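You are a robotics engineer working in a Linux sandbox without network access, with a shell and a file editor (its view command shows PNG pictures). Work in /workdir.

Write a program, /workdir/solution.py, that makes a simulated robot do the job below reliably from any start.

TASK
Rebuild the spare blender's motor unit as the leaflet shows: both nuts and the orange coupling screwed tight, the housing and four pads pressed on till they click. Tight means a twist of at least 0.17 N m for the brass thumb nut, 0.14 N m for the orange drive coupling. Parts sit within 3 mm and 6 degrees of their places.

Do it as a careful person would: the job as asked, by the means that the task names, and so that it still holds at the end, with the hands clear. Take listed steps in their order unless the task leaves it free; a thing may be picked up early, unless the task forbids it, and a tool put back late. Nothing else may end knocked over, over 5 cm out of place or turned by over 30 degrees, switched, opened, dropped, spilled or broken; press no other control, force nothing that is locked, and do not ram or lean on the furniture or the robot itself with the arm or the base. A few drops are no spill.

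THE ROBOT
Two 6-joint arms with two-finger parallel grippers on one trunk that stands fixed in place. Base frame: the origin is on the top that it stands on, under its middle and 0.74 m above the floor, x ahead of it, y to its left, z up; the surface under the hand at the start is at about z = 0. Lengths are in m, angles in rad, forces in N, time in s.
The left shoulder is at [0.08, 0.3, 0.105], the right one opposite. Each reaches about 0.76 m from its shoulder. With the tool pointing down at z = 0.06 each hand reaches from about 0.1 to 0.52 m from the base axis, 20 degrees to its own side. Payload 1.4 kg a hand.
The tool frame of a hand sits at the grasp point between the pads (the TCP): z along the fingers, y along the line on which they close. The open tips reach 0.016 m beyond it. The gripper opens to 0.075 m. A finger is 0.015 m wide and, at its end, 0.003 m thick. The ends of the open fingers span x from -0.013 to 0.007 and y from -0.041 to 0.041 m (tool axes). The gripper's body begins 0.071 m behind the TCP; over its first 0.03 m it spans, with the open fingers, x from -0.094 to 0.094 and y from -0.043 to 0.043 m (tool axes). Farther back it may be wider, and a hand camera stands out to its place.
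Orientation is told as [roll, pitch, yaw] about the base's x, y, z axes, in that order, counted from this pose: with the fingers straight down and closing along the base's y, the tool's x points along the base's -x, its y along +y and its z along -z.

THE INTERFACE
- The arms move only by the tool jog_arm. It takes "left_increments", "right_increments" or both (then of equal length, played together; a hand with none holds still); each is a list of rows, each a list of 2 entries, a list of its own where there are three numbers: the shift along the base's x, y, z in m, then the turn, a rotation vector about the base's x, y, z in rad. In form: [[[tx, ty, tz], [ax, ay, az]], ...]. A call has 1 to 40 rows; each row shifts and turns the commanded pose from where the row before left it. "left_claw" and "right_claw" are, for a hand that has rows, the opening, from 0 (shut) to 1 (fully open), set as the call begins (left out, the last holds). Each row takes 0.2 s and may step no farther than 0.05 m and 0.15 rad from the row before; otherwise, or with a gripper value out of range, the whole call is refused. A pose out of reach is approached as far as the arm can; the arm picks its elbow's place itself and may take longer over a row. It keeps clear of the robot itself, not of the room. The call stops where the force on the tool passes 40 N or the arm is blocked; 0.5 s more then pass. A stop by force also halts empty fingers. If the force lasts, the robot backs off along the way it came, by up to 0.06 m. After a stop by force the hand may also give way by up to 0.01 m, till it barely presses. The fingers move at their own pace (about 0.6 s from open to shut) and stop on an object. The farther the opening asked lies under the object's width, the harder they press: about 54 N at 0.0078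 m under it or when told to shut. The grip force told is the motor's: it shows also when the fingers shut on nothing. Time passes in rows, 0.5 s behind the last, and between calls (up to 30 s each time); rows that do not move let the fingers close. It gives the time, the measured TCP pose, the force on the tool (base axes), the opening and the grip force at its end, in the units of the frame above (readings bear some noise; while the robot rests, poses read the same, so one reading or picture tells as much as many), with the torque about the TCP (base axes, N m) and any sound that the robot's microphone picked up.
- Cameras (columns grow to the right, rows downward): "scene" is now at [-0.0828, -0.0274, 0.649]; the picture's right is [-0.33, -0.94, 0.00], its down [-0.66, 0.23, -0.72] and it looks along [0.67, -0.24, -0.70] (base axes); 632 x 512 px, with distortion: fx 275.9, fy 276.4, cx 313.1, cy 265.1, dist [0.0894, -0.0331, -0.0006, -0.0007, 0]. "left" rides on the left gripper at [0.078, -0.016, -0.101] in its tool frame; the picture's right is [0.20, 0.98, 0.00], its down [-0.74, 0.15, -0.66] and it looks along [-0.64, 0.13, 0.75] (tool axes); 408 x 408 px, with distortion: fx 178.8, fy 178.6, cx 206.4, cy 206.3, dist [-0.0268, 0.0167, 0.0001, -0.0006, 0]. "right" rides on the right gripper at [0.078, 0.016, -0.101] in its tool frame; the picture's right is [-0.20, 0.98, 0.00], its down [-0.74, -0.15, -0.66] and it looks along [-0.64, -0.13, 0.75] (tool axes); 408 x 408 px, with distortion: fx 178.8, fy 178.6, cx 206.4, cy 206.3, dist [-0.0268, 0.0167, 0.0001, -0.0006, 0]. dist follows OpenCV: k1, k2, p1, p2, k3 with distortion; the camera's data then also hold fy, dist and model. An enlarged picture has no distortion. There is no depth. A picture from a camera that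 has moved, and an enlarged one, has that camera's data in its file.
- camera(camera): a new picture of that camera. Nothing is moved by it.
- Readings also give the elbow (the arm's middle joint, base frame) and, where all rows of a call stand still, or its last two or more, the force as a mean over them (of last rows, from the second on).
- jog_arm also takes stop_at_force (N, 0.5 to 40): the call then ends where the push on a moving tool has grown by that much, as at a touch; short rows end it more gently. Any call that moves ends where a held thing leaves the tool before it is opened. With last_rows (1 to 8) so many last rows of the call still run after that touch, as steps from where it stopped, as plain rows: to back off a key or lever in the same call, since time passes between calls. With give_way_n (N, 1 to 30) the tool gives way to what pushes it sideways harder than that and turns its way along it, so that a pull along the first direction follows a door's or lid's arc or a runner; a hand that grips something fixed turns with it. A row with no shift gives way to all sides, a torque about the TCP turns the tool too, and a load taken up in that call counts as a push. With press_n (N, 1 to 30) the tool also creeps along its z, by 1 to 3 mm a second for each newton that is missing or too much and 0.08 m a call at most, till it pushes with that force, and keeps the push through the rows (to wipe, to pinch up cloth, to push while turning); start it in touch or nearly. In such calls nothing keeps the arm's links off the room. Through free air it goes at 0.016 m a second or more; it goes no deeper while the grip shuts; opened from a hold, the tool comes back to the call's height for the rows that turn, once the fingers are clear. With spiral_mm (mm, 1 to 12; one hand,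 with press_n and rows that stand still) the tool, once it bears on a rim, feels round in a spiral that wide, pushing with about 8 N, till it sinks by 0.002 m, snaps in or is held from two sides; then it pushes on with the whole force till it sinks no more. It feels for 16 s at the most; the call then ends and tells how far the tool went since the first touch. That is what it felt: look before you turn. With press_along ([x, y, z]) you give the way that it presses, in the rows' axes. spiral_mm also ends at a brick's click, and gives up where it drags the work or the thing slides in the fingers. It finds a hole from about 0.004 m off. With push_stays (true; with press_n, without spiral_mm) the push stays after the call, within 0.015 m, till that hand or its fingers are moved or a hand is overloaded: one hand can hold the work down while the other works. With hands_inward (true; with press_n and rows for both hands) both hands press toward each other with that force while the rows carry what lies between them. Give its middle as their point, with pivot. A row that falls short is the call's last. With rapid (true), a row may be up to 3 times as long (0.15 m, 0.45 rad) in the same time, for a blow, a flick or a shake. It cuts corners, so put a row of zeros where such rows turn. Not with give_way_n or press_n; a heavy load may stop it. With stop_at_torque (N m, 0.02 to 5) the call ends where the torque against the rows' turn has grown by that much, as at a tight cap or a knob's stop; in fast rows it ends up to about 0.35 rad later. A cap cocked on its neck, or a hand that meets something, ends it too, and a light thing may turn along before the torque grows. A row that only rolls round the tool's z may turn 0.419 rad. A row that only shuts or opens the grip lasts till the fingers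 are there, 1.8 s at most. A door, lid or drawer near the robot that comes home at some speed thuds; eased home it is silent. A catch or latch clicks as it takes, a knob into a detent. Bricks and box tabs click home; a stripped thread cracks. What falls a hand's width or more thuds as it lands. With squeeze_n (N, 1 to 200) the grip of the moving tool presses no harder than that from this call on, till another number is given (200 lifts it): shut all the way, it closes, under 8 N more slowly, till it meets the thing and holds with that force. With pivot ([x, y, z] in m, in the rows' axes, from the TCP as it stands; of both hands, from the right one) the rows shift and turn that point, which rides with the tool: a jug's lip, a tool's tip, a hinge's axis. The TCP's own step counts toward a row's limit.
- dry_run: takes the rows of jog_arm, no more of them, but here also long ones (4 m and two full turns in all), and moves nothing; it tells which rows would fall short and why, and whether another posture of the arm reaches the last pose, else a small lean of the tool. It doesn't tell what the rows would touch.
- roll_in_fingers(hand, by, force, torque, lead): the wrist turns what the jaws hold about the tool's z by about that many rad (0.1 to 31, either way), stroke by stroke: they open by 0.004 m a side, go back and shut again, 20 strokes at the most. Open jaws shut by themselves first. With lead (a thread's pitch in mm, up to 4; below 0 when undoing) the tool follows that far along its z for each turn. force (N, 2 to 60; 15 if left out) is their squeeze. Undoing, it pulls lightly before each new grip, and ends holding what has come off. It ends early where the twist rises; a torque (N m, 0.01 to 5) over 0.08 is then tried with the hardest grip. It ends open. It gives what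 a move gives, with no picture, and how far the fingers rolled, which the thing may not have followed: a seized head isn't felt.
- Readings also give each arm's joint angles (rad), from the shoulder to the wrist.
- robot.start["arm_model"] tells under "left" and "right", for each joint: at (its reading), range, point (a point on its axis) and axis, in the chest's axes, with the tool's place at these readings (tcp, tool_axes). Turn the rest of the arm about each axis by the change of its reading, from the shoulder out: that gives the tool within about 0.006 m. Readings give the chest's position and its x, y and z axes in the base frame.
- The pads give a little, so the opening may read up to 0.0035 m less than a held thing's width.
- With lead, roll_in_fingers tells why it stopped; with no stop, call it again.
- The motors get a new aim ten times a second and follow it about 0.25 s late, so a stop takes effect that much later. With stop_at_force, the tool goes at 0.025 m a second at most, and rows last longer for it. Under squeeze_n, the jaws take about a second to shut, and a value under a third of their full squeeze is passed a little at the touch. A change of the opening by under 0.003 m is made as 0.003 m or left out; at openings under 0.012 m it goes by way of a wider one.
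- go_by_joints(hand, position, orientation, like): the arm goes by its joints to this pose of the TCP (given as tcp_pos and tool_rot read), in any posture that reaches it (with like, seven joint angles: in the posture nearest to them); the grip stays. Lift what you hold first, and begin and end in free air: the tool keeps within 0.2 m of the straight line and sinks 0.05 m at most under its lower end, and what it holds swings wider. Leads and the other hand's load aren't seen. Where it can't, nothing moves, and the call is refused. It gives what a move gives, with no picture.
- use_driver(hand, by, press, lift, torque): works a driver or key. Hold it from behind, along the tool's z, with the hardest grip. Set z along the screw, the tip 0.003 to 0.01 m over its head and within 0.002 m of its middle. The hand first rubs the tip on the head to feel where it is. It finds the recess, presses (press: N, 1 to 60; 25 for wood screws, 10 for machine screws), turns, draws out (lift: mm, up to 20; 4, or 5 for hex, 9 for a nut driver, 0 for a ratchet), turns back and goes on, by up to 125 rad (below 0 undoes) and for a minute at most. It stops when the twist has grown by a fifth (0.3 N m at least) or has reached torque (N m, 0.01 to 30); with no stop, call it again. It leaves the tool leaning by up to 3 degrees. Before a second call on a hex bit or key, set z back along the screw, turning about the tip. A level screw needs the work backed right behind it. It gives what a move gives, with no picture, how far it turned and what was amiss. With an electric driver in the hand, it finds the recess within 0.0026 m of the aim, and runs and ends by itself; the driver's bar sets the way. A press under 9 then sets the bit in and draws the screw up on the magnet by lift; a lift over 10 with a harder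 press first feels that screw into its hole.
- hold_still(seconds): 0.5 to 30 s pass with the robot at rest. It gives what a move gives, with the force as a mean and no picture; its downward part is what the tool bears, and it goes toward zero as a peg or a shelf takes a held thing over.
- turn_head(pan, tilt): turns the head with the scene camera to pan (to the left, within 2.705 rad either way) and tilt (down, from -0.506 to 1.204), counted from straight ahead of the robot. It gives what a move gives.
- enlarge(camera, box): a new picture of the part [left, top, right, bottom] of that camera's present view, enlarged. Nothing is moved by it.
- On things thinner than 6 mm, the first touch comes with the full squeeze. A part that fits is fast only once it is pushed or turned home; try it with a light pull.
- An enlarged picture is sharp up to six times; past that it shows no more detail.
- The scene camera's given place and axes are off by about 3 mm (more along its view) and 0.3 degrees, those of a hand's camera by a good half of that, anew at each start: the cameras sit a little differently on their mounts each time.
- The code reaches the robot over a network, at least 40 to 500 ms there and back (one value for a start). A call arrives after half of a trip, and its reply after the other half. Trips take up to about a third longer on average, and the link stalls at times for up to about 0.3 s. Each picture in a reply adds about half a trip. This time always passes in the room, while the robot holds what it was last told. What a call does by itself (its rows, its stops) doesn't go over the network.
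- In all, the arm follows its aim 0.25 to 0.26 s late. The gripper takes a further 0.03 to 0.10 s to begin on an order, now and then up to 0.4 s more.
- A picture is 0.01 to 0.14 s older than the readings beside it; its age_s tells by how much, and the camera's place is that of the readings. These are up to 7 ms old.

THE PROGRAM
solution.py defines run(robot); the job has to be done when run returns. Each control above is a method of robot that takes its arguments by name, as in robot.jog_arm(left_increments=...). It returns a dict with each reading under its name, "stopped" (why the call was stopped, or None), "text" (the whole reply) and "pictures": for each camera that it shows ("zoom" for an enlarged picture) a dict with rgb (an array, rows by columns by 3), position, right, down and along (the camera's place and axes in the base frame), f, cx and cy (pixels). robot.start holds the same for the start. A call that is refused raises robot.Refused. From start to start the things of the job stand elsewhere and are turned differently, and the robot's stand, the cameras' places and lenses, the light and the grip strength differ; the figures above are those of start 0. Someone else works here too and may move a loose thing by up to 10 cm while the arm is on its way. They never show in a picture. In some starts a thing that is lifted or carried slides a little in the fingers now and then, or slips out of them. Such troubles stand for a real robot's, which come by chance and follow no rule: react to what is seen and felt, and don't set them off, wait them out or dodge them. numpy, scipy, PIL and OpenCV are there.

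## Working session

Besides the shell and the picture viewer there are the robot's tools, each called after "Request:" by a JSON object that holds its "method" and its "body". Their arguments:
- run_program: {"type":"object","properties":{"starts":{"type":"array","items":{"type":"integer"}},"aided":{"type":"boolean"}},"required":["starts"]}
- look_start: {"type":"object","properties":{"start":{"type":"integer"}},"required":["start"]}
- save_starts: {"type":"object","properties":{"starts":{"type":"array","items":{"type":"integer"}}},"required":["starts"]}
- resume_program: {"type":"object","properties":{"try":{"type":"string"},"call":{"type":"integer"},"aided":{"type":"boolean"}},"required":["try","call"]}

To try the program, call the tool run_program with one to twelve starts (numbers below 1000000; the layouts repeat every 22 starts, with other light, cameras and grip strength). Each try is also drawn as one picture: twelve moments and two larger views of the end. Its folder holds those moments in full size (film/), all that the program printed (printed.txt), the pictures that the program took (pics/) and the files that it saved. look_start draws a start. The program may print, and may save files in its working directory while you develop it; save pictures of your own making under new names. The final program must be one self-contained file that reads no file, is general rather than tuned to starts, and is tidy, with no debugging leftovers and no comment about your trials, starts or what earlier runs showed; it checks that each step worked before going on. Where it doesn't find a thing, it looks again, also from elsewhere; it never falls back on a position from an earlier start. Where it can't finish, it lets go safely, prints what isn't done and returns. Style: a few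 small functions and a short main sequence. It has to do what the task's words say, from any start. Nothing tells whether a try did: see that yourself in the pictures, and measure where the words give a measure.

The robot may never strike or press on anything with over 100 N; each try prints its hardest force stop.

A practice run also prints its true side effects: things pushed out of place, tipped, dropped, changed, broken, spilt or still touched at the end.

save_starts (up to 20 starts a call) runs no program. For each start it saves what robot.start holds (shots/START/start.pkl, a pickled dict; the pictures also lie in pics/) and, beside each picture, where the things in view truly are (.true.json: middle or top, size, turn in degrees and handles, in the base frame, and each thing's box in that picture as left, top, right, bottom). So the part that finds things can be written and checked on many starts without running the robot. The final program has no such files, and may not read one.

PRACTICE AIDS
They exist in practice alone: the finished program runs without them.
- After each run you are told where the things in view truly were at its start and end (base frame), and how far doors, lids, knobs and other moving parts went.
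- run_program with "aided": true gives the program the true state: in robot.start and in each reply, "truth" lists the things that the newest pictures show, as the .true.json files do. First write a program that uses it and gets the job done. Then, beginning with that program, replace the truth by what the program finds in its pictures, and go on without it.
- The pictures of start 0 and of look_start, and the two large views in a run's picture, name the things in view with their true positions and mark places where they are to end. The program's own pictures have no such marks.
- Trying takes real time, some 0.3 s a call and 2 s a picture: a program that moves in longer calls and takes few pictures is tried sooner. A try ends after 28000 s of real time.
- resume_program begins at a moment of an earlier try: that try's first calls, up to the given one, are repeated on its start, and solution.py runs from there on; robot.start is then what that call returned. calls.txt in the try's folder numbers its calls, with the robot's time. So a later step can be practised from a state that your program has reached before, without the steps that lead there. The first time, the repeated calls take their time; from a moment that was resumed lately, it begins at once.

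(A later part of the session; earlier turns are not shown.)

```bash
cd /workdir; cat src/a_geometry.py src/b_vision.py
```

```text
import functools
import itertools

import cv2
import numpy as np
from scipy.spatial import ConvexHull
from scipy.spatial.transform import Rotation

cv2.setNumThreads(1)
MM = 0.001
DOWN = np.diag([-1.0, 1.0, -1.0])


class Trouble(Exception):
    """A step did not work."""


# ---------------------------------------------------------------- poses

def turn(vector):
    return cv2.Rodrigues(np.array(vector, float))[0]


def turn_of(R):
    return Rotation.from_matrix(R).as_rotvec()


def pose(position=(0, 0, 0), R=np.eye(3)):
    T = np.eye(4)
    T[:3, :3], T[:3, 3] = R, position
    return T


def standing(x, y, z, yaw=0.0):
    return pose((x, y, z), turn((0, 0, yaw)))


def pointing(position, yaw, tilt=0.0):
    """A tool pose: heading yaw, the fingers tilted forward from straight down."""
    return pose(position, turn((0, 0, yaw)) @ turn((0, -tilt, 0)) @ DOWN)


def raised(T, dz):
    return pose((0, 0, dz)) @ T


def yaw_of(T):
    return np.arctan2(T[1, 0] - T[0, 1], T[0, 0] + T[1, 1])


def upright(T, z=None):
    return standing(T[0, 3], T[1, 3], T[2, 3] if z is None else z, yaw_of(T))


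def wrap(angle, period=2 * np.pi):
    return (angle + period / 2) % period - period / 2


def gap(A, B):
    """The shift and the turn, in base axes, that lead from pose A to pose B."""
    return np.r_[B[:3, 3] - A[:3, 3], turn_of(B[:3, :3] @ A[:3, :3].T)]


def moved(T, step):
    return pose(T[:3, 3] + step[:3], turn(step[3:]) @ T[:3, :3])


def apply(T, points):
    return points @ T[:3, :3].T + T[:3, 3]


inv, norm = np.linalg.inv, np.linalg.norm


# ---------------------------------------------------------------- shapes (given in mm, kept in m)

def rim(x, y, z, hx, hy, r, spacing):
    """Points and tangents round a level rounded rectangle."""
    points, tangents = [], []
    n = max(4, int(np.ceil(r * np.pi / 2 / spacing))) if r else 0
    for k, signs in enumerate([(1, 1), (-1, 1), (-1, -1), (1, -1)]):
        straight = 2 * ((hy if k % 2 else hx) - r)
        m = round(straight / spacing)
        a = np.r_[k + (np.arange(n) + 0.5) / max(n, 1), np.full(m, k + 1)] * np.pi / 2
        run = np.r_[np.zeros(n), (np.arange(m) + 0.5) / max(m, 1) * straight]
        t = np.c_[-np.sin(a), np.cos(a), 0 * a]
        corner = (x + signs[0] * (hx - r), y + signs[1] * (hy - r), z)
        points.append(corner + r * np.c_[np.cos(a), np.sin(a), 0 * a] + run[:, None] * t)
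        tangents.append(t)
    return np.vstack(points) * MM, np.vstack(tangents)


def segment(a, b, spacing):
    a, b = np.array(a, float), np.array(b, float)
    n = max(2, int(norm(b - a) / spacing))
    return (a + np.outer((np.arange(n) + 0.5) / n, b - a)) * MM, np.tile((b - a) / norm(b - a), (n, 1))


def hull(points):
    """The bounding planes of a convex body."""
    return np.unique(np.round(ConvexHull(points).equations, 6), axis=0)


class Solid:
    """An upright cylinder or rounded box, wider by flare at its foot; with no height, a level outline.

    shows names the edges that a picture shows clearly: t(op rim), b(ottom rim), s(ides).
    """

    def __init__(self, x, y, z0, z1, r, half=None, flare=0.0, shows="ts"):
        hx, hy = half or (r, r)
        self.size, self.shows = (x, y, z0, z1, r, hx, hy, flare), shows
        self.spacing = float(np.clip((hx + hy) / 16, 0.9, 3))
        ends = {"t": (z1, 0), "b": (z0, flare)}
        self.rims = [rim(x, y, z, hx + g, hy + g, r and r + g, self.spacing)
                     for key, (z, g) in ends.items() if key in shows]
        self.planes, self.surface = None, np.zeros((0, 3))
        if z1 > z0:
            self.planes = hull(self.rings([(z0 + 0.15, flare - 0.15), (z1 - 0.15, -0.15)], 1e3))
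            sides = np.linspace((z0, flare), (z1, 0), int((z1 - z0) / 8) + 2)
            self.surface = self.rings([*sides, *[(z1, -g) for g in np.arange(8, min(hx, hy), 8)]], 8)

    def rings(self, levels, spacing):
        """Points round the solid at these heights, each with its growth in width."""
        x, y, _, _, r, hx, hy, _ = self.size
        return np.vstack([rim(x, y, z, hx + g, hy + g, max(r + g, 0.3), spacing)[0] for z, g in levels])

    def edges(self, eye):
        """Points and tangents of the rims, and of the sides as seen from eye."""
        x, y, z0, z1, r, hx, hy, flare = self.size
        found = list(self.rims)
        if z1 > z0 and "s" in self.shows:
            for signs in {(a * (hx > r), b * (hy > r)) for a in (1, -1) for b in (1, -1)}:
                centre = np.array([x + signs[0] * (hx - r), y + signs[1] * (hy - r)])
                d = eye[:2] / MM - centre
                spread = np.arccos(np.clip((r + flare * (z1 - eye[2] / MM) / (z1 - z0)) / norm(d), -1, 1))
                for a in np.arctan2(d[1], d[0]) + np.array([spread, -spread])[:2 if r else 1]:
                    n = np.array([np.cos(a), np.sin(a)])
                    if not r or (0 < spread < np.pi and min(n * signs) >= 0):
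                        found.append(segment([*centre + (r + flare) * n, z0], [*centre + r * n, z1],
                                             1.3 * self.spacing))
        return found


class Wire:
    """A line of straight edges that hides nothing."""
    planes, surface = None, np.zeros((0, 3))

    def __init__(self, *points):
        self.lines = [segment(a, b, 0.8) for a, b in zip(points, points[1:])]

    def edges(self, eye):
        return self.lines


class Mark(Wire):
    """A line on a shape's -x face, which counts only where that face is seen fairly squarely."""

    def edges(self, eye):
        return self.lines if self.lines[0][0][0, 0] - eye[0] > 0.25 * norm(eye) else []


def hole(x, y, z, r):
    return Solid(x, y, z, z, r)


def bodies(shape, T):
    """The planes of a shape's solids, with the shape at pose T."""
    return [s.planes @ inv(T) for s in shape if s.planes is not None]


def hidden(points, eye, planes):
    """Which points the convex body hides from eye."""
    a, b = (planes[:, :3] @ np.atleast_2d(p).T + planes[:, 3:] for p in (points, eye))
    out = ~((a > 0) & (b > 0)).any(0)
    a = a[:, out]
    t = a / (a - b + 1e-15)
    out[out] = np.where(a > 0, t, 0).max(0) < np.where(b > 0, t, 1).min(0)
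    return out


def clearance(points, obstacles):
    """Roughly the least distance from the points to the convex obstacles; below 0 inside one."""
    return min((p[:, :3] @ points.T + p[:, 3:]).max(0).min(initial=1.0) for p in obstacles)
from a_geometry import *  # dev


# ---------------------------------------------------------------- pictures

def camera_pose(picture):
    axes = np.c_[picture["right"], picture["down"], picture["along"]]
    return pose(picture["position"], Rotation.from_matrix(axes).as_matrix())


class View:
    """An undistorted picture, its camera's pose, and the bodies that are known to block it."""

    def __init__(self, picture, T, blockers=()):
        self.rgb, self.f, self.centre = picture["rgb"], picture["f"], np.array([picture["cx"], picture["cy"]])
        self.T, self.blockers = T, list(blockers)
        self.tones = cv2.GaussianBlur(np.sqrt(self.rgb.astype(np.float32) + 4), (0, 0), 0.8)

    def pixels(self, points):
        X = apply(inv(self.T), points)
        return self.centre + self.f * X[..., :2] / np.maximum(X[..., 2:], 0.01)

    def slid(self, T, z):
        """Pose T slid along the line of sight to height z."""
        ray = T[:3, 3] - self.T[:3, 3]
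        return pose(ray * (z - T[2, 3]) / ray[2]) @ T

    def inside(self, pixels):
        return ((pixels > 4) & (pixels < np.array(self.rgb.shape[1::-1]) - 5)).all(-1)

    def sample(self, pixels):
        u = pixels.astype(np.float32)
        return cv2.remap(self.tones, u[..., 0], u[..., 1], cv2.INTER_LINEAR, borderMode=cv2.BORDER_REPLICATE)

    def outline(self, shape, T, others=()):
        """The points and tangents, in the shape's own frame, of its edges that are in sight at pose T."""
        eye = (inv(T) @ self.T)[:3, 3]
        P, D = (np.vstack(c) for c in zip(*[e for s in shape for e in s.edges(eye)]))
        keep = self.inside(self.pixels(apply(T, P)))
        for planes in [b @ T for b in [*self.blockers, *others]] + bodies(shape, np.eye(4)):
            keep[keep] = ~hidden(P[keep], eye, planes)
        return P[keep], D[keep]

    def normals(self, P, D, T):
        U = self.pixels(apply(T, P))
        d = self.pixels(apply(T, P + 1e-5 * D)) - U
        return U, np.c_[-d[:, 1], d[:, 0]] / (norm(d, axis=1)[:, None] + 1e-12)

    def edges_near(self, U, N, reach):
        """For each pixel, the best edge within reach along its normal, and the strength of that edge."""
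        k = np.arange(-int(reach) - 3, int(reach) + 4)
        line = U[:, None] + k[:, None] * N[:, None]
        profile = sum(self.sample(line + j * N[:, None, ::-1] * (1, -1)) for j in (-1.5, 0, 1.5)) / 3
        g = norm(profile[:, 2:] - profile[:, :-2], axis=2) / 2
        mid, k, i = g[:, 1:-1], k[2:-2], np.arange(len(U))
        merit = ((mid >= g[:, :-2]) & (mid > g[:, 2:])) * np.minimum(mid, 0.5 + 0.2 * mid)
        j = (merit * np.exp(-0.5 * (k / (0.6 * reach)) ** 2)).argmax(1)
        a, b, c, found = g[i, j], g[i, j + 1], g[i, j + 2], merit[i, j] > 0
        offset = k[j] + 0.5 * (a - c) / np.minimum(a - 2 * b + c, -1e-6)
        return U + (offset * found)[:, None] * N, b * found


def edge_maps(tones, blur):
    """How clearly an edge runs through each pixel, for eight directions of its normal."""
    smooth = cv2.GaussianBlur(tones, (0, 0), blur)
    gx, gy = (cv2.Sobel(smooth, -1, *d, scale=max(blur, 1) / 8) for d in ((1, 0), (0, 1)))
    xx, xy, yy = (np.einsum("ijk,ijk->ij", a, b) for a, b in ((gx, gx), (gx, gy), (gy, gy)))
    angles = np.arange(8, dtype=np.float32) * np.pi / 8
    across = np.array([np.sqrt(abs(xx * c * c + 2 * xy * c * s + yy * s * s))
                       for c, s in zip(np.cos(angles), np.sin(angles))])
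    return np.clip(across - np.roll(across, 4, axis=0), 0, 0.4) / 0.4


def zoom(robot, camera, wide, T, points, margin, blockers=()):
    """An enlarged view that holds the points with a margin round them; the camera is at pose T."""
    X = apply(inv(T), points)
    depth, size = np.maximum(X[:, 2:], 0.02), np.array(wide["rgb"].shape[1::-1])
    middle, spare = (wide["cx"], wide["cy"]) + wide["f"] * X[:, :2] / depth, wide["f"] * margin / depth
    low, high = np.clip((middle - spare).min(0), 0, size), np.clip((middle + spare).max(0), 0, size)
    half = size / 2 * max(((high - low) / size).max(), 1 / 6)
    centre = np.clip((low + high) / 2, half, size - half)
    reply = robot.enlarge(camera=camera, box=[float(v) for v in (*centre - half, *centre + half)])
    return View(reply["pictures"]["zoom"], T, blockers)


def direction_bins(N):
    return np.round(np.arctan2(N[:, 1], N[:, 0]) / np.pi * 8).astype(int) % 8


def snap(view, shape, T, reach, others=()):
    """Pose T shifted across the view, by up to reach, so that the outline lies best on edges."""
    P, D = view.outline(shape, T, others)
    if len(P) < 12:
        return T
    every = len(P) // 300 + 1
    U, N = view.normals(P[::every], D[::every], T)
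    per_pixel = apply(inv(view.T) @ T, P)[:, 2].mean() / view.f
    k = max(1, round(reach / per_pixel / 25))
    n = int(reach / per_pixel / k) + 1
    low, high = np.round(U).min(0) - n * k, np.round(U).max(0) + n * k + 1
    pixels = np.stack(np.meshgrid(*map(np.arange, low, high)), -1)
    maps = edge_maps(view.sample(pixels), 0.8 * k)
    total = sum(maps[b, v:v + 2 * n * k + 1:k, u:u + 2 * n * k + 1:k]
                for b, (u, v) in zip(direction_bins(N), (np.round(U) - low - n * k).astype(int)))
    shift = (np.array(np.unravel_index(total.argmax(), total.shape))[::-1] - n) * k * per_pixel
    return pose(view.T[:3, :2] @ shift) @ T


def fit(view, shape, T, doubt, reach=0.0, others=()):
    """The pose near T at which the shape's edges lie on the picture's, and the share of them that do.

    doubt says how far T may be off: (sideways, up, tilt, yaw). reach is the width of a first rough search.
    """
    prior, stiffness = T, np.diag(1 / np.array(doubt)[[0, 0, 1, 2, 2, 3]] ** 2)
    if reach:
        T = snap(view, shape, T, reach, others)
    for stage, window in enumerate((11, 8, 6, 4.5, 3.2, 2.5, 2.5)):
        if stage % 3 == 0:
            P, D = view.outline(shape, T, others)
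            if len(P) < 12:
                return T, 0.0
        U, N = view.normals(P, D, T)
        targets, strength = view.edges_near(U, N, window)
        for width in np.array([0.5, 0.3, 0.2]) * window:
            local = inv(view.T) @ T
            X = apply(local, P)
            miss = ((targets - view.pixels(apply(T, P))) * N).sum(1)
            A = (np.c_[N, -(N * X[:, :2]).sum(1) / X[:, 2]] * view.f / X[:, 2:]) @ local[:3, :3]
            J = np.c_[A, np.cross(P, A)]
            weight = 0.5 * np.clip((strength - 0.08) / 0.25, 0, 1) / (1 + (miss / width) ** 2) ** 2
            drift = gap(np.eye(4), inv(prior) @ T)
            step = np.linalg.solve(J.T @ (J * weight[:, None]) + stiffness,
                                   J.T @ (weight * miss) - stiffness @ drift)
            T = T @ pose(step[:3], turn(step[3:]))
    return T, float(np.mean((abs(miss) < 1) & (strength > 0.15)))
```

```bash
cd /workdir; cat src/c_parts.py src/c_search.py
```

```text
from b_vision import *  # dev


# ---------------------------------------------------------------- the parts

class Part:
    """A kind of part. Its frame is at the middle of its foot; the switch's side of the unit is -x.

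    colour: that of the first solid's top, as in tint().
    grip: the width between the fingers, the height of their tips over the foot, the top of what they hold.
    seats: (x, y, z, entry) in the chassis's frame, where entry is the foot's height as it meets its guide.
    period: the turn after which it looks the same, 0 if it is round.
    across: the heading of the hand that it has to be gripped with, if any.
    """

    def __init__(self, name, shape, colour, grip, seats, period=0.0, squeeze=25, across=None):
        self.name, self.shape, self.colour = name, shape, np.array(colour, np.float32)
        self.period, self.squeeze, self.across = period, squeeze, across
        self.width, self.tips, self.top = np.array(grip) * MM
        self.seats = [(pose(np.array(s[:3]) * MM), (s[3] - s[2]) * MM) for s in seats]
        self.surface = np.vstack([s.surface for s in shape])
        self.radius, self.height = norm(self.surface[:, :2], axis=1).max(), self.surface[:, 2].max()
        self.envelope = hull(self.surface)


def tube(r, bore, height):
    return [Solid(0, 0, 0, height, r, shows="tbs"), hole(0, 0, height, bore)]


CORNERS = [(1, 1), (-1, -1), (1, -1), (-1, 1)]
PINS = [(22 * a, 46 * b, 88 if a == b else 80.3) for a, b in CORNERS]
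PEGS = [(44 * a, 44 * b) for a, b in CORNERS]

CHASSIS = Part("chassis", [
    Solid(0, 0, 4.6, 14.7, 29.7, (78.5, 78.5), shows="tbs"),
    Solid(52.3, 0, 14.7, 25.4, 14), hole(52.3, 0, 25.4, 11.2),
    *[Solid(-66.3, y, 14.7, 30.1, 2.6) for y in (17, -17)],
    *[Solid(x, y, 14.7, 59.3, 7.5, flare=1.6) for x, y, _ in PINS],
    *[Solid(x, y, 59.3, top, 3 if top > 85 else 2.7) for x, y, top in PINS],
], (0, 0.04, -1.05), grip=(0, 0, 0), seats=[(0, 0, 0, 0)], period=2 * np.pi)
CAPACITOR = Part("capacitor", [Solid(0, 0, 0, 41.3, 11, shows="tbs"), hole(0, 0, 42, 7.95)],
                 (0.2, -1.3, -0.2), grip=(22, 26, 41), seats=[(52.3, 0, 14.5, 25.4)])
SWITCH = Part("switch", [
    Solid(0, 0, 0, 42, 0, (9, 25), shows="tbs"), hole(0, 17.15, 42, 3.5), hole(0, -17.15, 42, 3.5),
    Solid(-13.5, 0, 7, 27, 0, (4.4, 10), shows=""),
    Mark(*[(-18, 11.3 * np.cos(a), 17.2 + 11.3 * np.sin(a)) for a in np.linspace(0, 2 * np.pi, 17)]),
], (0, 0, -1.45), grip=(18, 32, 42), seats=[(-66.3, 0, 14.5, 30.1)], period=2 * np.pi, across=np.pi / 2)
MOUNT = Part("mount", tube(9, 3.5, 9.7), (0.95, -0.27, -1.15), grip=(18, 2.5, 10),
             seats=[(x, y, 59.3, top) for x, y, top in PINS], squeeze=12)
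MOTOR = Part("motor", [
    Solid(0, 0, 51.8, 55, 0, (32, 56), shows="tbs"), Solid(0, 0, 0, 51.8, 6, (28, 28), shows=""),
    Solid(0, 0, 55, 74.8, 14.85), Solid(0, 0, 74.8, 128, 3.85), *[hole(x, y, 55, 3.65) for x, y, _ in PINS],
], (0.06, -0.09, -0.8), grip=(29.7, 58, 75), seats=[(0, 0, 17.2, 36.2)], period=np.pi, squeeze=54)
NUT = Part("nut", [Solid(0, 0, 2.6, 13.7, 11.15, shows="tbs"), hole(0, 0, 14, 3.4)], (0.3, -1.35, -0.9),
           grip=(22.4, 4, 14), seats=[(x, y, 72.2, top) for x, y, top in PINS[:2]])
FAN = Part("fan", [Solid(0, 0, 0, 2, 29, shows="t"), Solid(0, 0, 2, 18.5, 10), hole(0, 0, 18.5, 4.4)],
           (-0.65, 0.46, -1.15), grip=(20, 10, 18.5), seats=[(0, 0, 92, 145.2)])
HOUSING = Part("housing", [
    Solid(0, 0, 99.3, 103.8, 27, (66.6, 66.6), shows="t"), Solid(0, 0, 2.3, 99.3, 21.8, (67.1, 67.1), 7.9, "tbs"),
    Solid(0, 0, 103.8, 118.5, 21), hole(0, 0, 118.5, 5.8), *[Solid(x, y, 103.8, 111.5, 3.5) for x, y in PEGS],
    Mark((-75, -26, 2.3), (-71.6, -26, 44.2), (-71.6, 26, 44.2), (-75, 26, 2.3)),
], (0.04, -0.02, -1.45), grip=(42, 106, 118), seats=[(0, 0, 13, 55)], period=2 * np.pi, squeeze=54)
RING = Part("ring", tube(29, 21.6, 11.5), (0.04, -0.08, 0.1), grip=(58, 2.5, 11.5), seats=[(0, 0, 116.8, 131.5)])
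WASHER = Part("washer", tube(14, 4.3, 3.8), (-0.76, -0.56, -0.5), grip=(28, 0, 4), seats=[(0, 0, 131.5, 145.2)])
COUPLING = Part("coupling", [*tube(16, 4.3, 12), Solid(0, 0, 12, 18, 0.5, shows="")], (0.7, -1.2, -0.8),
                grip=(32, 3, 12), seats=[(0, 0, 135.3, 145.2)])
PAD = Part("pad", [Solid(0, 0, 0, 13, 9, shows="tbs")], (-0.02, 0.04, -0.26), grip=(18, 4, 14),
           seats=[(x, y, 116.8, 124.5) for x, y in PEGS], squeeze=40)
PARTS = [CHASSIS, CAPACITOR, SWITCH, MOUNT, MOTOR, NUT, FAN, HOUSING, RING, WASHER, COUPLING, PAD]


class Thing:
    """One part and where it is."""

    def __init__(self, part, T):
        self.part, self.T, self.z, self.seated = part, T, T[2, 3], part is CHASSIS

    def __str__(self):
        return self.part.name

    def surface(self):
        return apply(self.T, self.part.surface)

    def bodies(self):
        return bodies(self.part.shape, self.T)


# ---------------------------------------------------------------- the hand, in its tool frame

TIP = 0.014
FINGER = np.array([(7, 0, 14), (7, 2.5, 14), (-8, 0, 15), (-8, 2.5, 15), (8, 0, -63), (8, 24, -55),
                   (4, 25, -63), (-62, 0, -63), (-50, 24, -63)])


def box(low, high):
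    return np.array(list(itertools.product(*zip(low, high))))


@functools.lru_cache(None)
def hand_hulls(opening):
    """The corners and planes of the two fingers, the gripper's body and its camera, at an opening in mm."""
    half = max(45, opening / 2 + 26)
    blocks = [(FINGER + (0, opening / 2, 0)) * (1, s, 1) for s in (1, -1)]
    blocks += [box((-85, -half, -190), (9, half, -64)), box((9, -38, -135), (102, 38, -88))]
    return np.vstack(blocks) * MM, [hull(b * MM) for b in blocks]


def finger_wires(opening):
    """The fingers' edges that the hand's own camera sees, at an opening in mm."""
    lines = [[(6.45, 2.85, 12.5), (6.6, 7.45, -13.5), (6.55, 22.5, -49.5)],
             [(-6.35, 0, 13.5), (-42.4, 0, -34.5)], [(6.4, 0, 13.4), (-5.3, 0, 14.4)]]
    return [Wire(*(np.array(line) + (0, opening / 2, 0)) * (1, s, 1)) for line in lines for s in (1, -1)]
from c_parts import *  # dev


# ---------------------------------------------------------------- finding things

BENCH = (0.04, -0.72), (0.6, 0.6)  # what the arms can reach
MAT = 0.008
MAT_COLOUR = np.array((-0.25, 0.06, -0.52), np.float32)
STAND = 0.008  # the washer waits on a stand


def bench_grid(cell, z):
    (x0, y0), (x1, y1) = BENCH
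    return np.stack(np.meshgrid(np.arange(x0, x1, cell), np.arange(y0, y1, cell), [z], indexing="ij"), -1)[:, :, 0]


def panorama(enlarge, rows=2, columns=5, f=1100):
    """One sharp view of the bench, pieced together from enlarged ones."""
    xs, ys = (np.linspace(a, b, n + 1) for a, b, n in zip(*BENCH, (rows, columns)))
    views = [enlarge(box((x0, y0, 0), (x1, y1, 0.02)), 0.01)
             for x0, x1 in zip(xs, xs[1:]) for y0, y1 in zip(ys, ys[1:])]
    corners = np.vstack([(np.array([(0, 0), v.rgb.shape[1::-1]]) - v.centre) * f / v.f for v in views])
    low, size = corners.min(0), np.ptp(corners, axis=0).astype(int)
    rgb = np.zeros((*size[::-1], 3), np.uint8)
    for v in sorted(views, key=lambda v: v.f):
        cv2.warpAffine(v.rgb, np.c_[np.eye(2) * f / v.f, -v.centre * f / v.f - low], tuple(size), rgb,
                       borderMode=cv2.BORDER_TRANSPARENT)
    return View({"rgb": rgb, "f": f, "cx": -low[0], "cy": -low[1]}, views[0].T, views[0].blockers)


def table_tone(view):
    tones = view.sample(view.pixels(bench_grid(0.01, 0))).reshape(-1, 3)
    ranked = tones[np.argsort(tones.sum(1))]
    return ranked[int(0.75 * len(ranked)):int(0.95 * len(ranked))].mean(0)


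def tint(tones, white):
    """A colour against the table's: the logarithms of red / green, blue / green and green."""
    r, g, b = np.moveaxis(2 * np.log(tones / white), -1, 0)
    return np.stack([r - g, b - g, g], -1)


def likeness(tints, colour):
    spread = np.array([1, 1, 0], np.float32) * (0.1 + 0.2 * norm(colour[:2])) + np.float32((0, 0, 0.45))
    return np.exp(-0.5 * (((tints - colour) / spread) ** 2).sum(-1))


def find_mats(view):
    """The mats that the parts lie on, each as the corners of a rectangle."""
    grid = bench_grid(0.004, MAT)
    tints = tint(view.sample(view.pixels(grid)), table_tone(view))
    mask = (norm(tints[..., :2] - MAT_COLOUR[:2], axis=-1) < 0.12).astype(np.uint8)
    mask = cv2.morphologyEx(mask, cv2.MORPH_OPEN, np.ones((3, 3)))
    outlines = cv2.findContours(mask, cv2.RETR_EXTERNAL, cv2.CHAIN_APPROX_SIMPLE)[0]
    return [np.float32(cv2.boxPoints(cv2.minAreaRect(c))[:, ::-1] * 0.004 + BENCH[0])
            for c in outlines if cv2.contourArea(c) * 0.004 ** 2 > 0.025]


def spots(view, part, z, count):
    """The poses at height z where the outline and the colour of the part's top suit the view best."""
    face, cell = part.shape[0], 0.002 if part.radius > 0.05 else 0.001
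    grid = bench_grid(cell, z + face.size[3] * MM)
    (h, w), m = grid.shape[:2], int(part.radius / cell) + 2
    tones = view.sample(view.pixels(grid))
    edges = np.pad(edge_maps(tones, 1), ((0, 0), (m, m), (m, m)))
    colour = np.pad(likeness(tint(tones, table_tone(view)), part.colour), m)
    P, D = (c[::len(c) // 40 + 1] for c in face.rims[0])
    best, yaws = np.zeros((2, h, w), np.float32)
    for yaw in np.arange(0, np.pi, 3 * cell / part.radius) if part.period else [0]:
        R = turn((0, 0, yaw))[:2].T
        outer, inner = (np.round(k * P @ R / cell).astype(int) + m for k in (1, 0.85))
        score = sum(edges[b, i:i + h, j:j + w] for b, (i, j) in zip(direction_bins(D @ R * (1, -1)), outer))
        score *= sum(colour[i:i + h, j:j + w] for i, j in inner) / len(P) ** 2
        yaws[score > best], best = yaw, np.maximum(best, score)
    for _ in range(count):
        i, j = np.unravel_index(best.argmax(), best.shape)
        if best[i, j] > 0.15:
            yield standing(*grid[i, j, :2], z, yaws[i, j]), best[i, j]
        cv2.circle(best, (int(j), int(i)), min(m, 15), 0, -1)


def sightings(view, part, ground, count):
    """Up to count places where the part stands, the likeliest first; ground gives the bench's height at a pose."""
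    found = []
    for T, promise in spots(view, part, MAT, count + 2) if count else ():
        T = view.slid(T, ground(T) + STAND * (part is WASHER))
        fits = [fit(view, part.shape, T @ standing(0, 0, 0, yaw), (0.01, 0.001, 0.002, 0.05), 0.004)
                for yaw in np.arange(0, max(part.period, 0.1), np.pi / 2)]
        seen, score = max(fits, key=lambda f: (f[1] - 0.3) * len(view.outline(part.shape, f[0])[0]))
        note("spot", part.name, score, promise, seen[:3, 3])
        if score > 0.5 and all(norm(gap(seen, other)[:2]) > part.radius for _, other in found):
            found.append((score * promise, view.slid(upright(seen), T[2, 3])))
    return [T for _, T in sorted(found, key=lambda f: -f[0])[:count]]
```

```bash
cd /workdir; cat src/d_arm.py src/e_plan.py
```

```text
from c_search import *  # dev


# ---------------------------------------------------------------- an arm

JOINTS = [0, 1, 3, 4, 5, 6]
REST = np.array([0, 0, 1, 1, 1, 0]) * np.pi / 2  # the joint angles at which AXES and LINKS are given
AXES = np.eye(3)[[2, 1, 1, 1, 0, 2]]
LINKS = np.array([(20, 0, 0), (0, 0, 264), (245, 0, 60), (0, 0, -74), (0, 0, 0), (-44, 0, -166.3)]) * MM
FRICTION = np.array([0.0045, 0.011, 0.01, 0.0055, 0.0045, 0.006])  # how far each joint trails its aim
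FULL_OPENING = 0.075


class Arm:
    """One arm. Its joint readings are off by offsets, which it learns from what its camera sees."""

    def __init__(self, robot, side, readings):
        self.robot, self.side, self.readings = robot, side, readings
        model = robot.start["arm_model"][side]
        self.limits = np.array(model["range"])[JOINTS]
        self.base = np.array([*model["point"][0][:2], 0]) + robot.start["chest position"]
        mirror = np.sign(model["axis"][0][2])
        self.signs = np.array([mirror, 1, 1, 1, -mirror, -mirror])
        self.offsets, self.doubt = np.zeros(6), np.eye(6) * 0.03 ** 2
        self.mount = inv(self.forward(self.q)[0]) @ camera_pose(robot.start["pictures"][side])
        self.calibrated, self.aim = False, self.q
        self.held = self.hold = self.taken_at = None

    @property
    def q(self):
        """The joint readings, made finer by the reading of the tool's place."""
        q = np.array(self.readings[self.side + "_joint angles"])[JOINTS]
        T, J = self.forward(q)
        return q + 0.7 * np.linalg.pinv(J[:3]) @ (self.readings[self.side + "_tcp_pos"] - T[:3, 3])

    @property
    def opening(self):
        return self.readings[self.side + "_grip_width"]

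    @property
    def tool(self):
        return self.tool_at(self.q)

    def tool_at(self, q):
        return self.forward(q + self.offsets)[0]

    def bearing(self, point):
        return np.arctan2(point[1] - self.base[1], point[0] - self.base[0])

    def forward(self, q):
        """The tool's pose at these joint angles, and its Jacobian."""
        R, points, axes = np.eye(3), [self.base], []
        for axis, link, angle in zip(AXES * self.signs[:, None], LINKS, q - REST):
            axes.append(R @ axis)
            R = R @ turn(axis * angle)
            points.append(points[-1] + R @ link)
        return pose(points[-1], R @ DOWN), np.c_[np.cross(axes, points[-1] - np.array(points[:-1])), axes].T

    def solve(self, T):
        """The joint readings at which the tool is truly at T, and how far they stay inside their limits."""
        wrist = T[:3, 3] - T[:3, :3] @ DOWN @ LINKS[5]
        bearing = self.bearing(wrist)
        back = turn((0, 0, -bearing))
        R = back @ T[:3, :3] @ DOWN
        pitch, lean, roll = np.arctan2(R[0, 2], R[2, 2]), np.arcsin(-R[1, 2]), np.arctan2(R[1, 0], R[1, 1])
        x, _, z = back @ (wrist - self.base) - LINKS[0] - turn((0, pitch, 0)) @ LINKS[3]
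        upper, fore = norm(LINKS[1:3], axis=1)
        cosine = (x * x + z * z - upper ** 2 - fore ** 2) / (2 * upper * fore)
        bend = np.arccos(np.clip(cosine, -1, 1))
        shoulder = np.arctan2(x, z) - np.arctan2(fore * np.sin(bend), upper + fore * np.cos(bend))
        elbow = bend - np.arctan2(LINKS[2, 0], LINKS[2, 2])
        q = REST + self.signs * (bearing, shoulder, elbow, pitch - shoulder - elbow, lean, roll) - self.offsets
        return q, min(0.9 - cosine, *(q - self.limits[:, 0]), *(self.limits[:, 1] - q))

    def learn(self, seen, known, doubt):
        """Improve the offsets from a thing seen at one pose and known, within doubt (shift, turn), at another."""
        tool, J = self.forward(self.q + self.offsets)
        J[:3] += np.cross(J[3:].T, seen[:3, 3] - tool[:3, 3]).T
        gain = self.doubt @ J.T @ inv(J @ self.doubt @ J.T + np.diag(np.square(doubt)))
        self.offsets = self.offsets + gain @ gap(seen, known)
        self.doubt = self.doubt - gain @ J @ self.doubt
        return self.tool @ inv(tool) @ seen

    # -- moving

    def call(self, control, **arguments):
        reply = getattr(self.robot, control)(**arguments)
        self.readings.update(reply)
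        return reply

    def play(self, path, pace=0.035, spin=0.14, opening=None, origin=None, **options):
        """Jog through these joint readings, from origin or from where the arm is; tells why it stopped, if it did."""
        rows, poses = [], [self.forward(q)[0] for q in [self.q if origin is None else origin, *path]]
        for A, B in zip(poses, poses[1:]):
            step = gap(A, B)
            n = int(max(norm(step[:3]) / pace, norm(step[3:]) / spin)) + 1
            rows += [[list(step[:3] / n), list(step[3:] / n)]] * n
        if opening is not None:
            options[self.side + "_claw"] = float(np.clip(opening / FULL_OPENING, 0, 1))
        for i in range(0, len(rows), 40):
            reply = self.call("jog_arm", **{self.side + "_increments": rows[i:i + 40]}, **options)
            if reply["stopped"]:
                break
        self.aim = self.q if reply["stopped"] else path[-1]
        return reply["stopped"] or ""

    def joints_for(self, T):
        q, slack = self.solve(T)
        if slack < -0.03:
            raise Trouble(f"the {self.side} arm cannot reach {np.round(T[:3, 3], 3)}")
        return q

    def move(self, *poses, **options):
        return self.play([self.joints_for(T) for T in poses], **options)

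    def glide(self, poses, **options):
        """Follow the poses closely, each joint aiming ahead by what its friction takes. Relax before the first."""
        path = np.array([self.joints_for(T) for T in poses])
        return self.play(path + FRICTION * np.tanh(np.gradient(path, axis=0) / 0.003), origin=self.aim, **options)

    def grip(self, opening, squeeze=200):
        self.play([self.q], opening=opening, squeeze_n=squeeze)

    def press(self, force, seconds, **options):
        """Sink and push down with this force; gives the reply."""
        rows = {self.side + "_increments": [[[0, 0, 0], [0, 0, 0]]] * round(seconds / 0.2)}
        return self.call("jog_arm", **rows, press_n=force, press_along=[0, 0, -1], **options)

    def relax(self):
        """Make the arm aim at where it is, so that it no longer pushes or springs on when it comes free."""
        aim, now = self.q, [self.readings[f"{self.side}_{name}"] for name in ("tcp_pos", "tool_rot", "joint angles")]
        self.call("go_by_joints", hand=self.side, position=list(now[0]), orientation=list(now[1]), like=list(now[2]))
        self.aim = aim

    def line_up(self, T, within, tries=6):
        """Bring the tool to T from above, again and again till the joints' friction leaves it close enough."""
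        q = self.joints_for(T)
        back = np.sign(self.solve(raised(T, 0.005))[0] - q) * (0, 0.03, 0.03, 0.02, 0, 0) + (0.02, 0, 0, 0, 0.02, 0.02)
        for attempt in range(tries):
            self.play([q + back * share for share in (1, 1, 0.5, 0.25, 0.125, 0)])
            miss = gap(self.tool, T)
            if norm(miss[:2]) < within * (1 + 0.15 * attempt) and abs(miss[2]) < 0.0015:
                break
        note("line_up", attempt, miss)

    # -- seeing

    def bodies(self):
        return [planes @ inv(self.tool) for planes in hand_hulls(round(self.opening / MM))[1]]

    def view(self, points, margin=0.01):
        """An enlarged picture from the hand's camera that holds these points."""
        wide = self.robot.start["pictures"][self.side]
        return zoom(self.robot, self.side, wide, self.tool @ self.mount, points, margin, self.bodies()[:3])

    def find_mount(self):
        """Measure where the camera sits, from the edges of the open fingers."""
        tool, wires = self.tool, finger_wires(self.opening / MM)
        view = self.view(apply(tool, box((-0.007, -0.045, -0.035), (0.007, 0.045, TIP))), 0.004)
        view.blockers = []
        T, score = fit(view, wires, tool, (0.003, 0.003, 0.002, 0.002), 0.004)
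        if score > 0.4:
            self.mount = inv(T) @ tool @ self.mount
from d_arm import *  # dev


# ---------------------------------------------------------------- planning

SPARE = 0.016  # how much wider than a part the fingers open for it
HOVER = 0.014  # how far over its guide a part arrives
AROUND = np.arange(-9, 10) * 0.2


def room(tool, opening, points, load=None):
    """The clearance between these points and the hand, with the planes of what it carries."""
    corners, planes = hand_hulls(round(opening / MM))
    local = apply(inv(tool), points)
    near = local[np.einsum("ij,ij->i", local, local) < 0.2 ** 2]
    high = apply(tool, corners[corners[:, 2] < 0])[:, 2].min() - MAT
    return min(high, clearance(near, planes + ([] if load is None else [load])))


def grasp(part, T, yaw, tilt):
    """The tool pose that holds a part which stands at T."""
    tips = part.tips + 0.006 * abs(np.sin(tilt))
    overlap = min((part.top - tips) / 2, 0.007)
    middle = pointing(T[:3, 3] + (0, 0, tips + overlap), yaw, tilt)
    return middle @ pose((0.001, 0, overlap / np.cos(tilt) - TIP))


def awkwardness(arm, tool, lift, opening, points):
    """What it costs to work at this tool pose, coming from lift higher up; infinite where the arm cannot."""
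    q, slack = arm.solve(tool)
    if slack < 0.06 or (slack := min(slack, arm.solve(raised(tool, lift))[1])) < 0.04:
        return np.inf
    free = min(room(raised(tool, dz), opening, points) for dz in (0, lift / 2))
    return (0.15 * abs(q[5]) + 2 * max(0, 0.15 - slack)
            + 40 * max(0, 0.012 - free) + 1000 * max(0, 0.001 - free))


def plan_grip(arm, part, start, goal, lift, points):
    """The cost and the tool poses (at start, at goal) of the best way to move a part; it ends coming down by lift."""
    best = (np.inf, None, None)
    nearby = [points[norm(points[:, :2] - T[:2, 3], axis=1) < 0.16] for T in (start, goal)]
    picks = yaw_of(start) + part.across + np.array([0, np.pi]) if part.across else arm.bearing(start[:3, 3]) + AROUND
    for tilt in np.arange(0, 1.05, 0.1):
        @functools.cache
        def option(at_goal, yaw):
            tool = grasp(part, goal if at_goal else start, yaw, tilt)
            return awkwardness(arm, tool, lift if at_goal else 0.04, part.width + SPARE, nearby[at_goal]), tool

        for yaw in picks if tilt < best[0] else ():
            cost, pick = option(False, yaw)
            if cost + tilt < best[0]:
                yaws = (yaw + yaw_of(goal) - yaw_of(start) + np.arange(0, 6, part.period) if part.period
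                        else arm.bearing(goal[:3, 3]) + AROUND)
                more, place = min((option(True, y) for y in yaws), key=lambda o: o[0])
                best = min(best, (cost + more + tilt, pick, place), key=lambda o: o[0])
    return best
```

```bash
cd /workdir; cat src/f_bench.py
```

```text
from e_plan import *  # dev


# ---------------------------------------------------------------- the bench: what is where, and getting there

PARKED = np.array([0, -0.6, 1.4, 0.8, np.pi / 2, 0])  # hands up, out of the scene camera's way
MAST = Solid(-5, 0, 0, 400, 30, flare=20).surface
SHOULDER = Solid(0, 0, 0, 200, 75).surface


def fences(places):
    """Points round the parts' area that keep the hands off whatever stands beside and behind it."""
    (_, y0), (x1, y1) = np.min(places, 0) / MM, np.max(places, 0) / MM
    walls = [Solid(350, y1 + 75, 0, 95, 1, (220, 30)), Solid(300, y0 - 135, 0, 400, 1, (300, 4)),
             Solid(x1 + 95, (y0 + y1) / 2, 0, 260, 1, (4, (y1 - y0) / 2))]
    return np.vstack([wall.surface for wall in walls])


class Bench:
    def __init__(self, robot):
        self.robot, self.readings = robot, dict(robot.start)
        self.arms = [Arm(robot, side, self.readings) for side in ("left", "right")]
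        self.fixed = np.vstack([MAST] + [SHOULDER + (*arm.base[:2], 0) for arm in self.arms])
        self.things, self.mats, self.wide = [], [], None

    def all(self, part, seated=False):
        return [t for t in self.things if t.part is part and t.seated == seated]

    def built(self, part):
        return self.all(part, seated=True)[0]

    def ground(self, T):
        return MAT * any(cv2.pointPolygonTest(mat, tuple(T[:2, 3]), False) > 0 for mat in self.mats)

    def obstacles(self, without=None):
        skip = [without] + [arm.held for arm in self.arms]
        return np.vstack([self.fixed] + [t.surface() for t in self.things if t not in skip])

    def blockers(self, thing):
        """The bodies of the other things near this one."""
        for arm in self.arms:
            if arm.held:
                arm.held.T = arm.tool @ arm.hold
        return [b for t in self.things if t is not thing and norm(gap(t.T, thing.T)[:2]) < 0.2 for b in t.bodies()]

    def put(self, thing, T):
        """Note a new pose; what is built in moves with the unit."""
        change = T @ inv(thing.T)
        for t in [t for t in self.things if t.seated] if thing.seated else [thing]:
            t.T = change @ t.T

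    # -- seeing

    def scene(self, points, margin):
        """An enlarged picture from the scene camera that holds these points."""
        blockers = [b for arm in self.arms for b in arm.bodies()]
        return zoom(self.robot, "scene", self.wide, camera_pose(self.wide), points, margin, blockers)

    def park(self):
        for arm in self.arms:
            if self.things:
                self.travel(arm, PARKED, FULL_OPENING)
            else:
                arm.play(np.linspace(arm.q - (0, 0.3, 0, 0, 0, 0), PARKED, 16), opening=FULL_OPENING)
                arm.find_mount()

    def survey(self):
        """Raise the hands, and find the unit and all the parts that are still to be built in."""
        self.park()
        self.robot.turn_head(pan=-0.1, tilt=1.0)
        self.wide = self.robot.camera(camera="scene")["pictures"]["scene"]
        view, first = panorama(self.scene), not self.things
        self.mats = self.mats or find_mats(view)
        self.things = [t for t in self.things if t.seated]
        self.find_unit(view)
        view.blockers += [b for t in self.things for b in t.bodies()]
        for part in PARTS[1:]:
            wanted = len(part.seats) - len(self.all(part, seated=True))
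            self.things += [Thing(part, T) for T in sightings(view, part, self.ground, wanted)]
        if first:
            self.fixed = np.vstack([self.fixed, fences([t.T[:2, 3] for t in self.things])])
        note("survey", view, self.things)

    def find_unit(self, view):
        """Find the chassis, or the housing once that covers it."""
        cover = (self.all(HOUSING, seated=True) or self.things or [Thing(CHASSIS, np.eye(4))])[0]
        for T in sightings(view, cover.part, lambda T: cover.z, 1):
            self.things = self.things or [cover]
            return self.put(cover, T)
        raise Trouble(f"the {cover} is not in sight")

    def look(self, arm, thing, reach, anchor=False):
        """Measure a standing thing with the arm's camera, and improve the arm's offsets by it."""
        part, big = thing.part, thing.part.radius > 0.05
        view = arm.view(thing.surface(), reach)
        doubt = (reach, reach, 0.05 if anchor else 0.012, 0.05)
        T, score = fit(view, part.shape, thing.T, doubt, reach, self.blockers(thing))
        if reach > 0.01:
            T, score = fit(view, part.shape, T, doubt, 0.005, self.blockers(thing))
        note("look", thing, view, T, score)
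        if score < 0.45:
            raise Trouble(f"the {thing} is not where it was")
        level = 0.003 if big else 1
        doubt = (0.004, 0.004, 0.001, level, level, 0.006) if anchor else (1, 1, 0.0015, level, level, 1)
        T = arm.learn(T, upright(thing.T if anchor else T, thing.z), doubt)
        view.T = arm.tool @ arm.mount
        if not anchor:
            self.put(thing, T if big else upright(view.slid(T, thing.z)))

    def look_at_held(self, arm, reach=0.003):
        thing, others = arm.held, self.blockers(arm.held)
        view = arm.view(thing.surface(), reach + 0.003)
        T, score = fit(view, thing.part.shape, thing.T, (0.002, 0.002, 0.03, 0.03), reach, others)
        note("held", thing, view, T, score)
        if score < 0.35:
            raise Trouble(f"the {thing} is not in the fingers as it was")
        arm.hold = inv(arm.tool) @ T

    def calibrate(self, arm):
        """Learn the arm's offsets from the large part nearest to it."""
        large = [t for t in self.things if t.part.radius > 0.05]
        thing = min(large, key=lambda t: norm(t.T[:2, 3] - arm.base[:2]) + 0.1 * (t.part is not CHASSIS))
        for yaw in arm.bearing(thing.T[:3, 3]) + np.array([0, 0.5]):
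            place = thing.T[:3, 3] + (-0.06 * np.cos(yaw), -0.06 * np.sin(yaw), thing.part.height + 0.06)
            poses = [pointing(place, yaw, tilt) for tilt in np.arange(0.1, 1, 0.1)]
            self.travel(arm, arm.joints_for(next((T for T in poses if arm.solve(T)[1] > 0.1), poses[-1])))
            self.look(arm, thing, 0.035, anchor=True)
            note("offsets", arm.offsets)
        arm.calibrated = True

    # -- moving

    def travel(self, arm, end, opening=None):
        """Go to these joint angles, lifting the arm as high as the things on the way need."""
        for other in self.arms:
            if other is not arm and end is not PARKED and abs(other.q - PARKED).max() > 0.1:
                self.travel(other, PARKED)
        start, points, wide = arm.q, self.obstacles(), max(arm.opening, opening or 0)
        load = arm.held and arm.held.part.envelope @ inv(arm.hold)
        line = np.linspace(start, end, int(abs(end - start).max() / 0.07) + 2)

        def free(q):
            tool = arm.tool_at(q)
            foot = tool @ arm.hold if arm.held else raised(tool, -TIP)
            return min(room(tool, wide, points, load), foot[2, 3] - MAT)

        ends = [(arm.tool_at(q)[:3, 3], free(q)) for q in (start, end)]

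        def lack(q):
            wanted = min(0.025, *(0.7 * c + 0.3 * norm(arm.tool_at(q)[:3, 3] - p) for p, c in ends))
            return max(0, wanted - free(q))

        lifts = np.outer([0, 0.07, 0.15, 0.25, 0.35, 0.5], [0, -1, 0, 0, 0, 0])
        lift = min(lifts, key=lambda lift: max(map(lack, line + lift)) - 0.01 * lift[1])
        stopped = arm.play([*line + lift, end], opening=opening)
        arm.doubt += np.eye(6) * (0.006 * abs(end - start).max()) ** 2
        note("travel", arm.side, lift[1], max(map(lack, line + lift)), stopped, gap(arm.tool_at(end), arm.tool))
        if norm(gap(arm.tool, arm.tool_at(end))[:3]) > 0.03:
            raise Trouble(f"the {arm.side} arm was stopped on its way")
```

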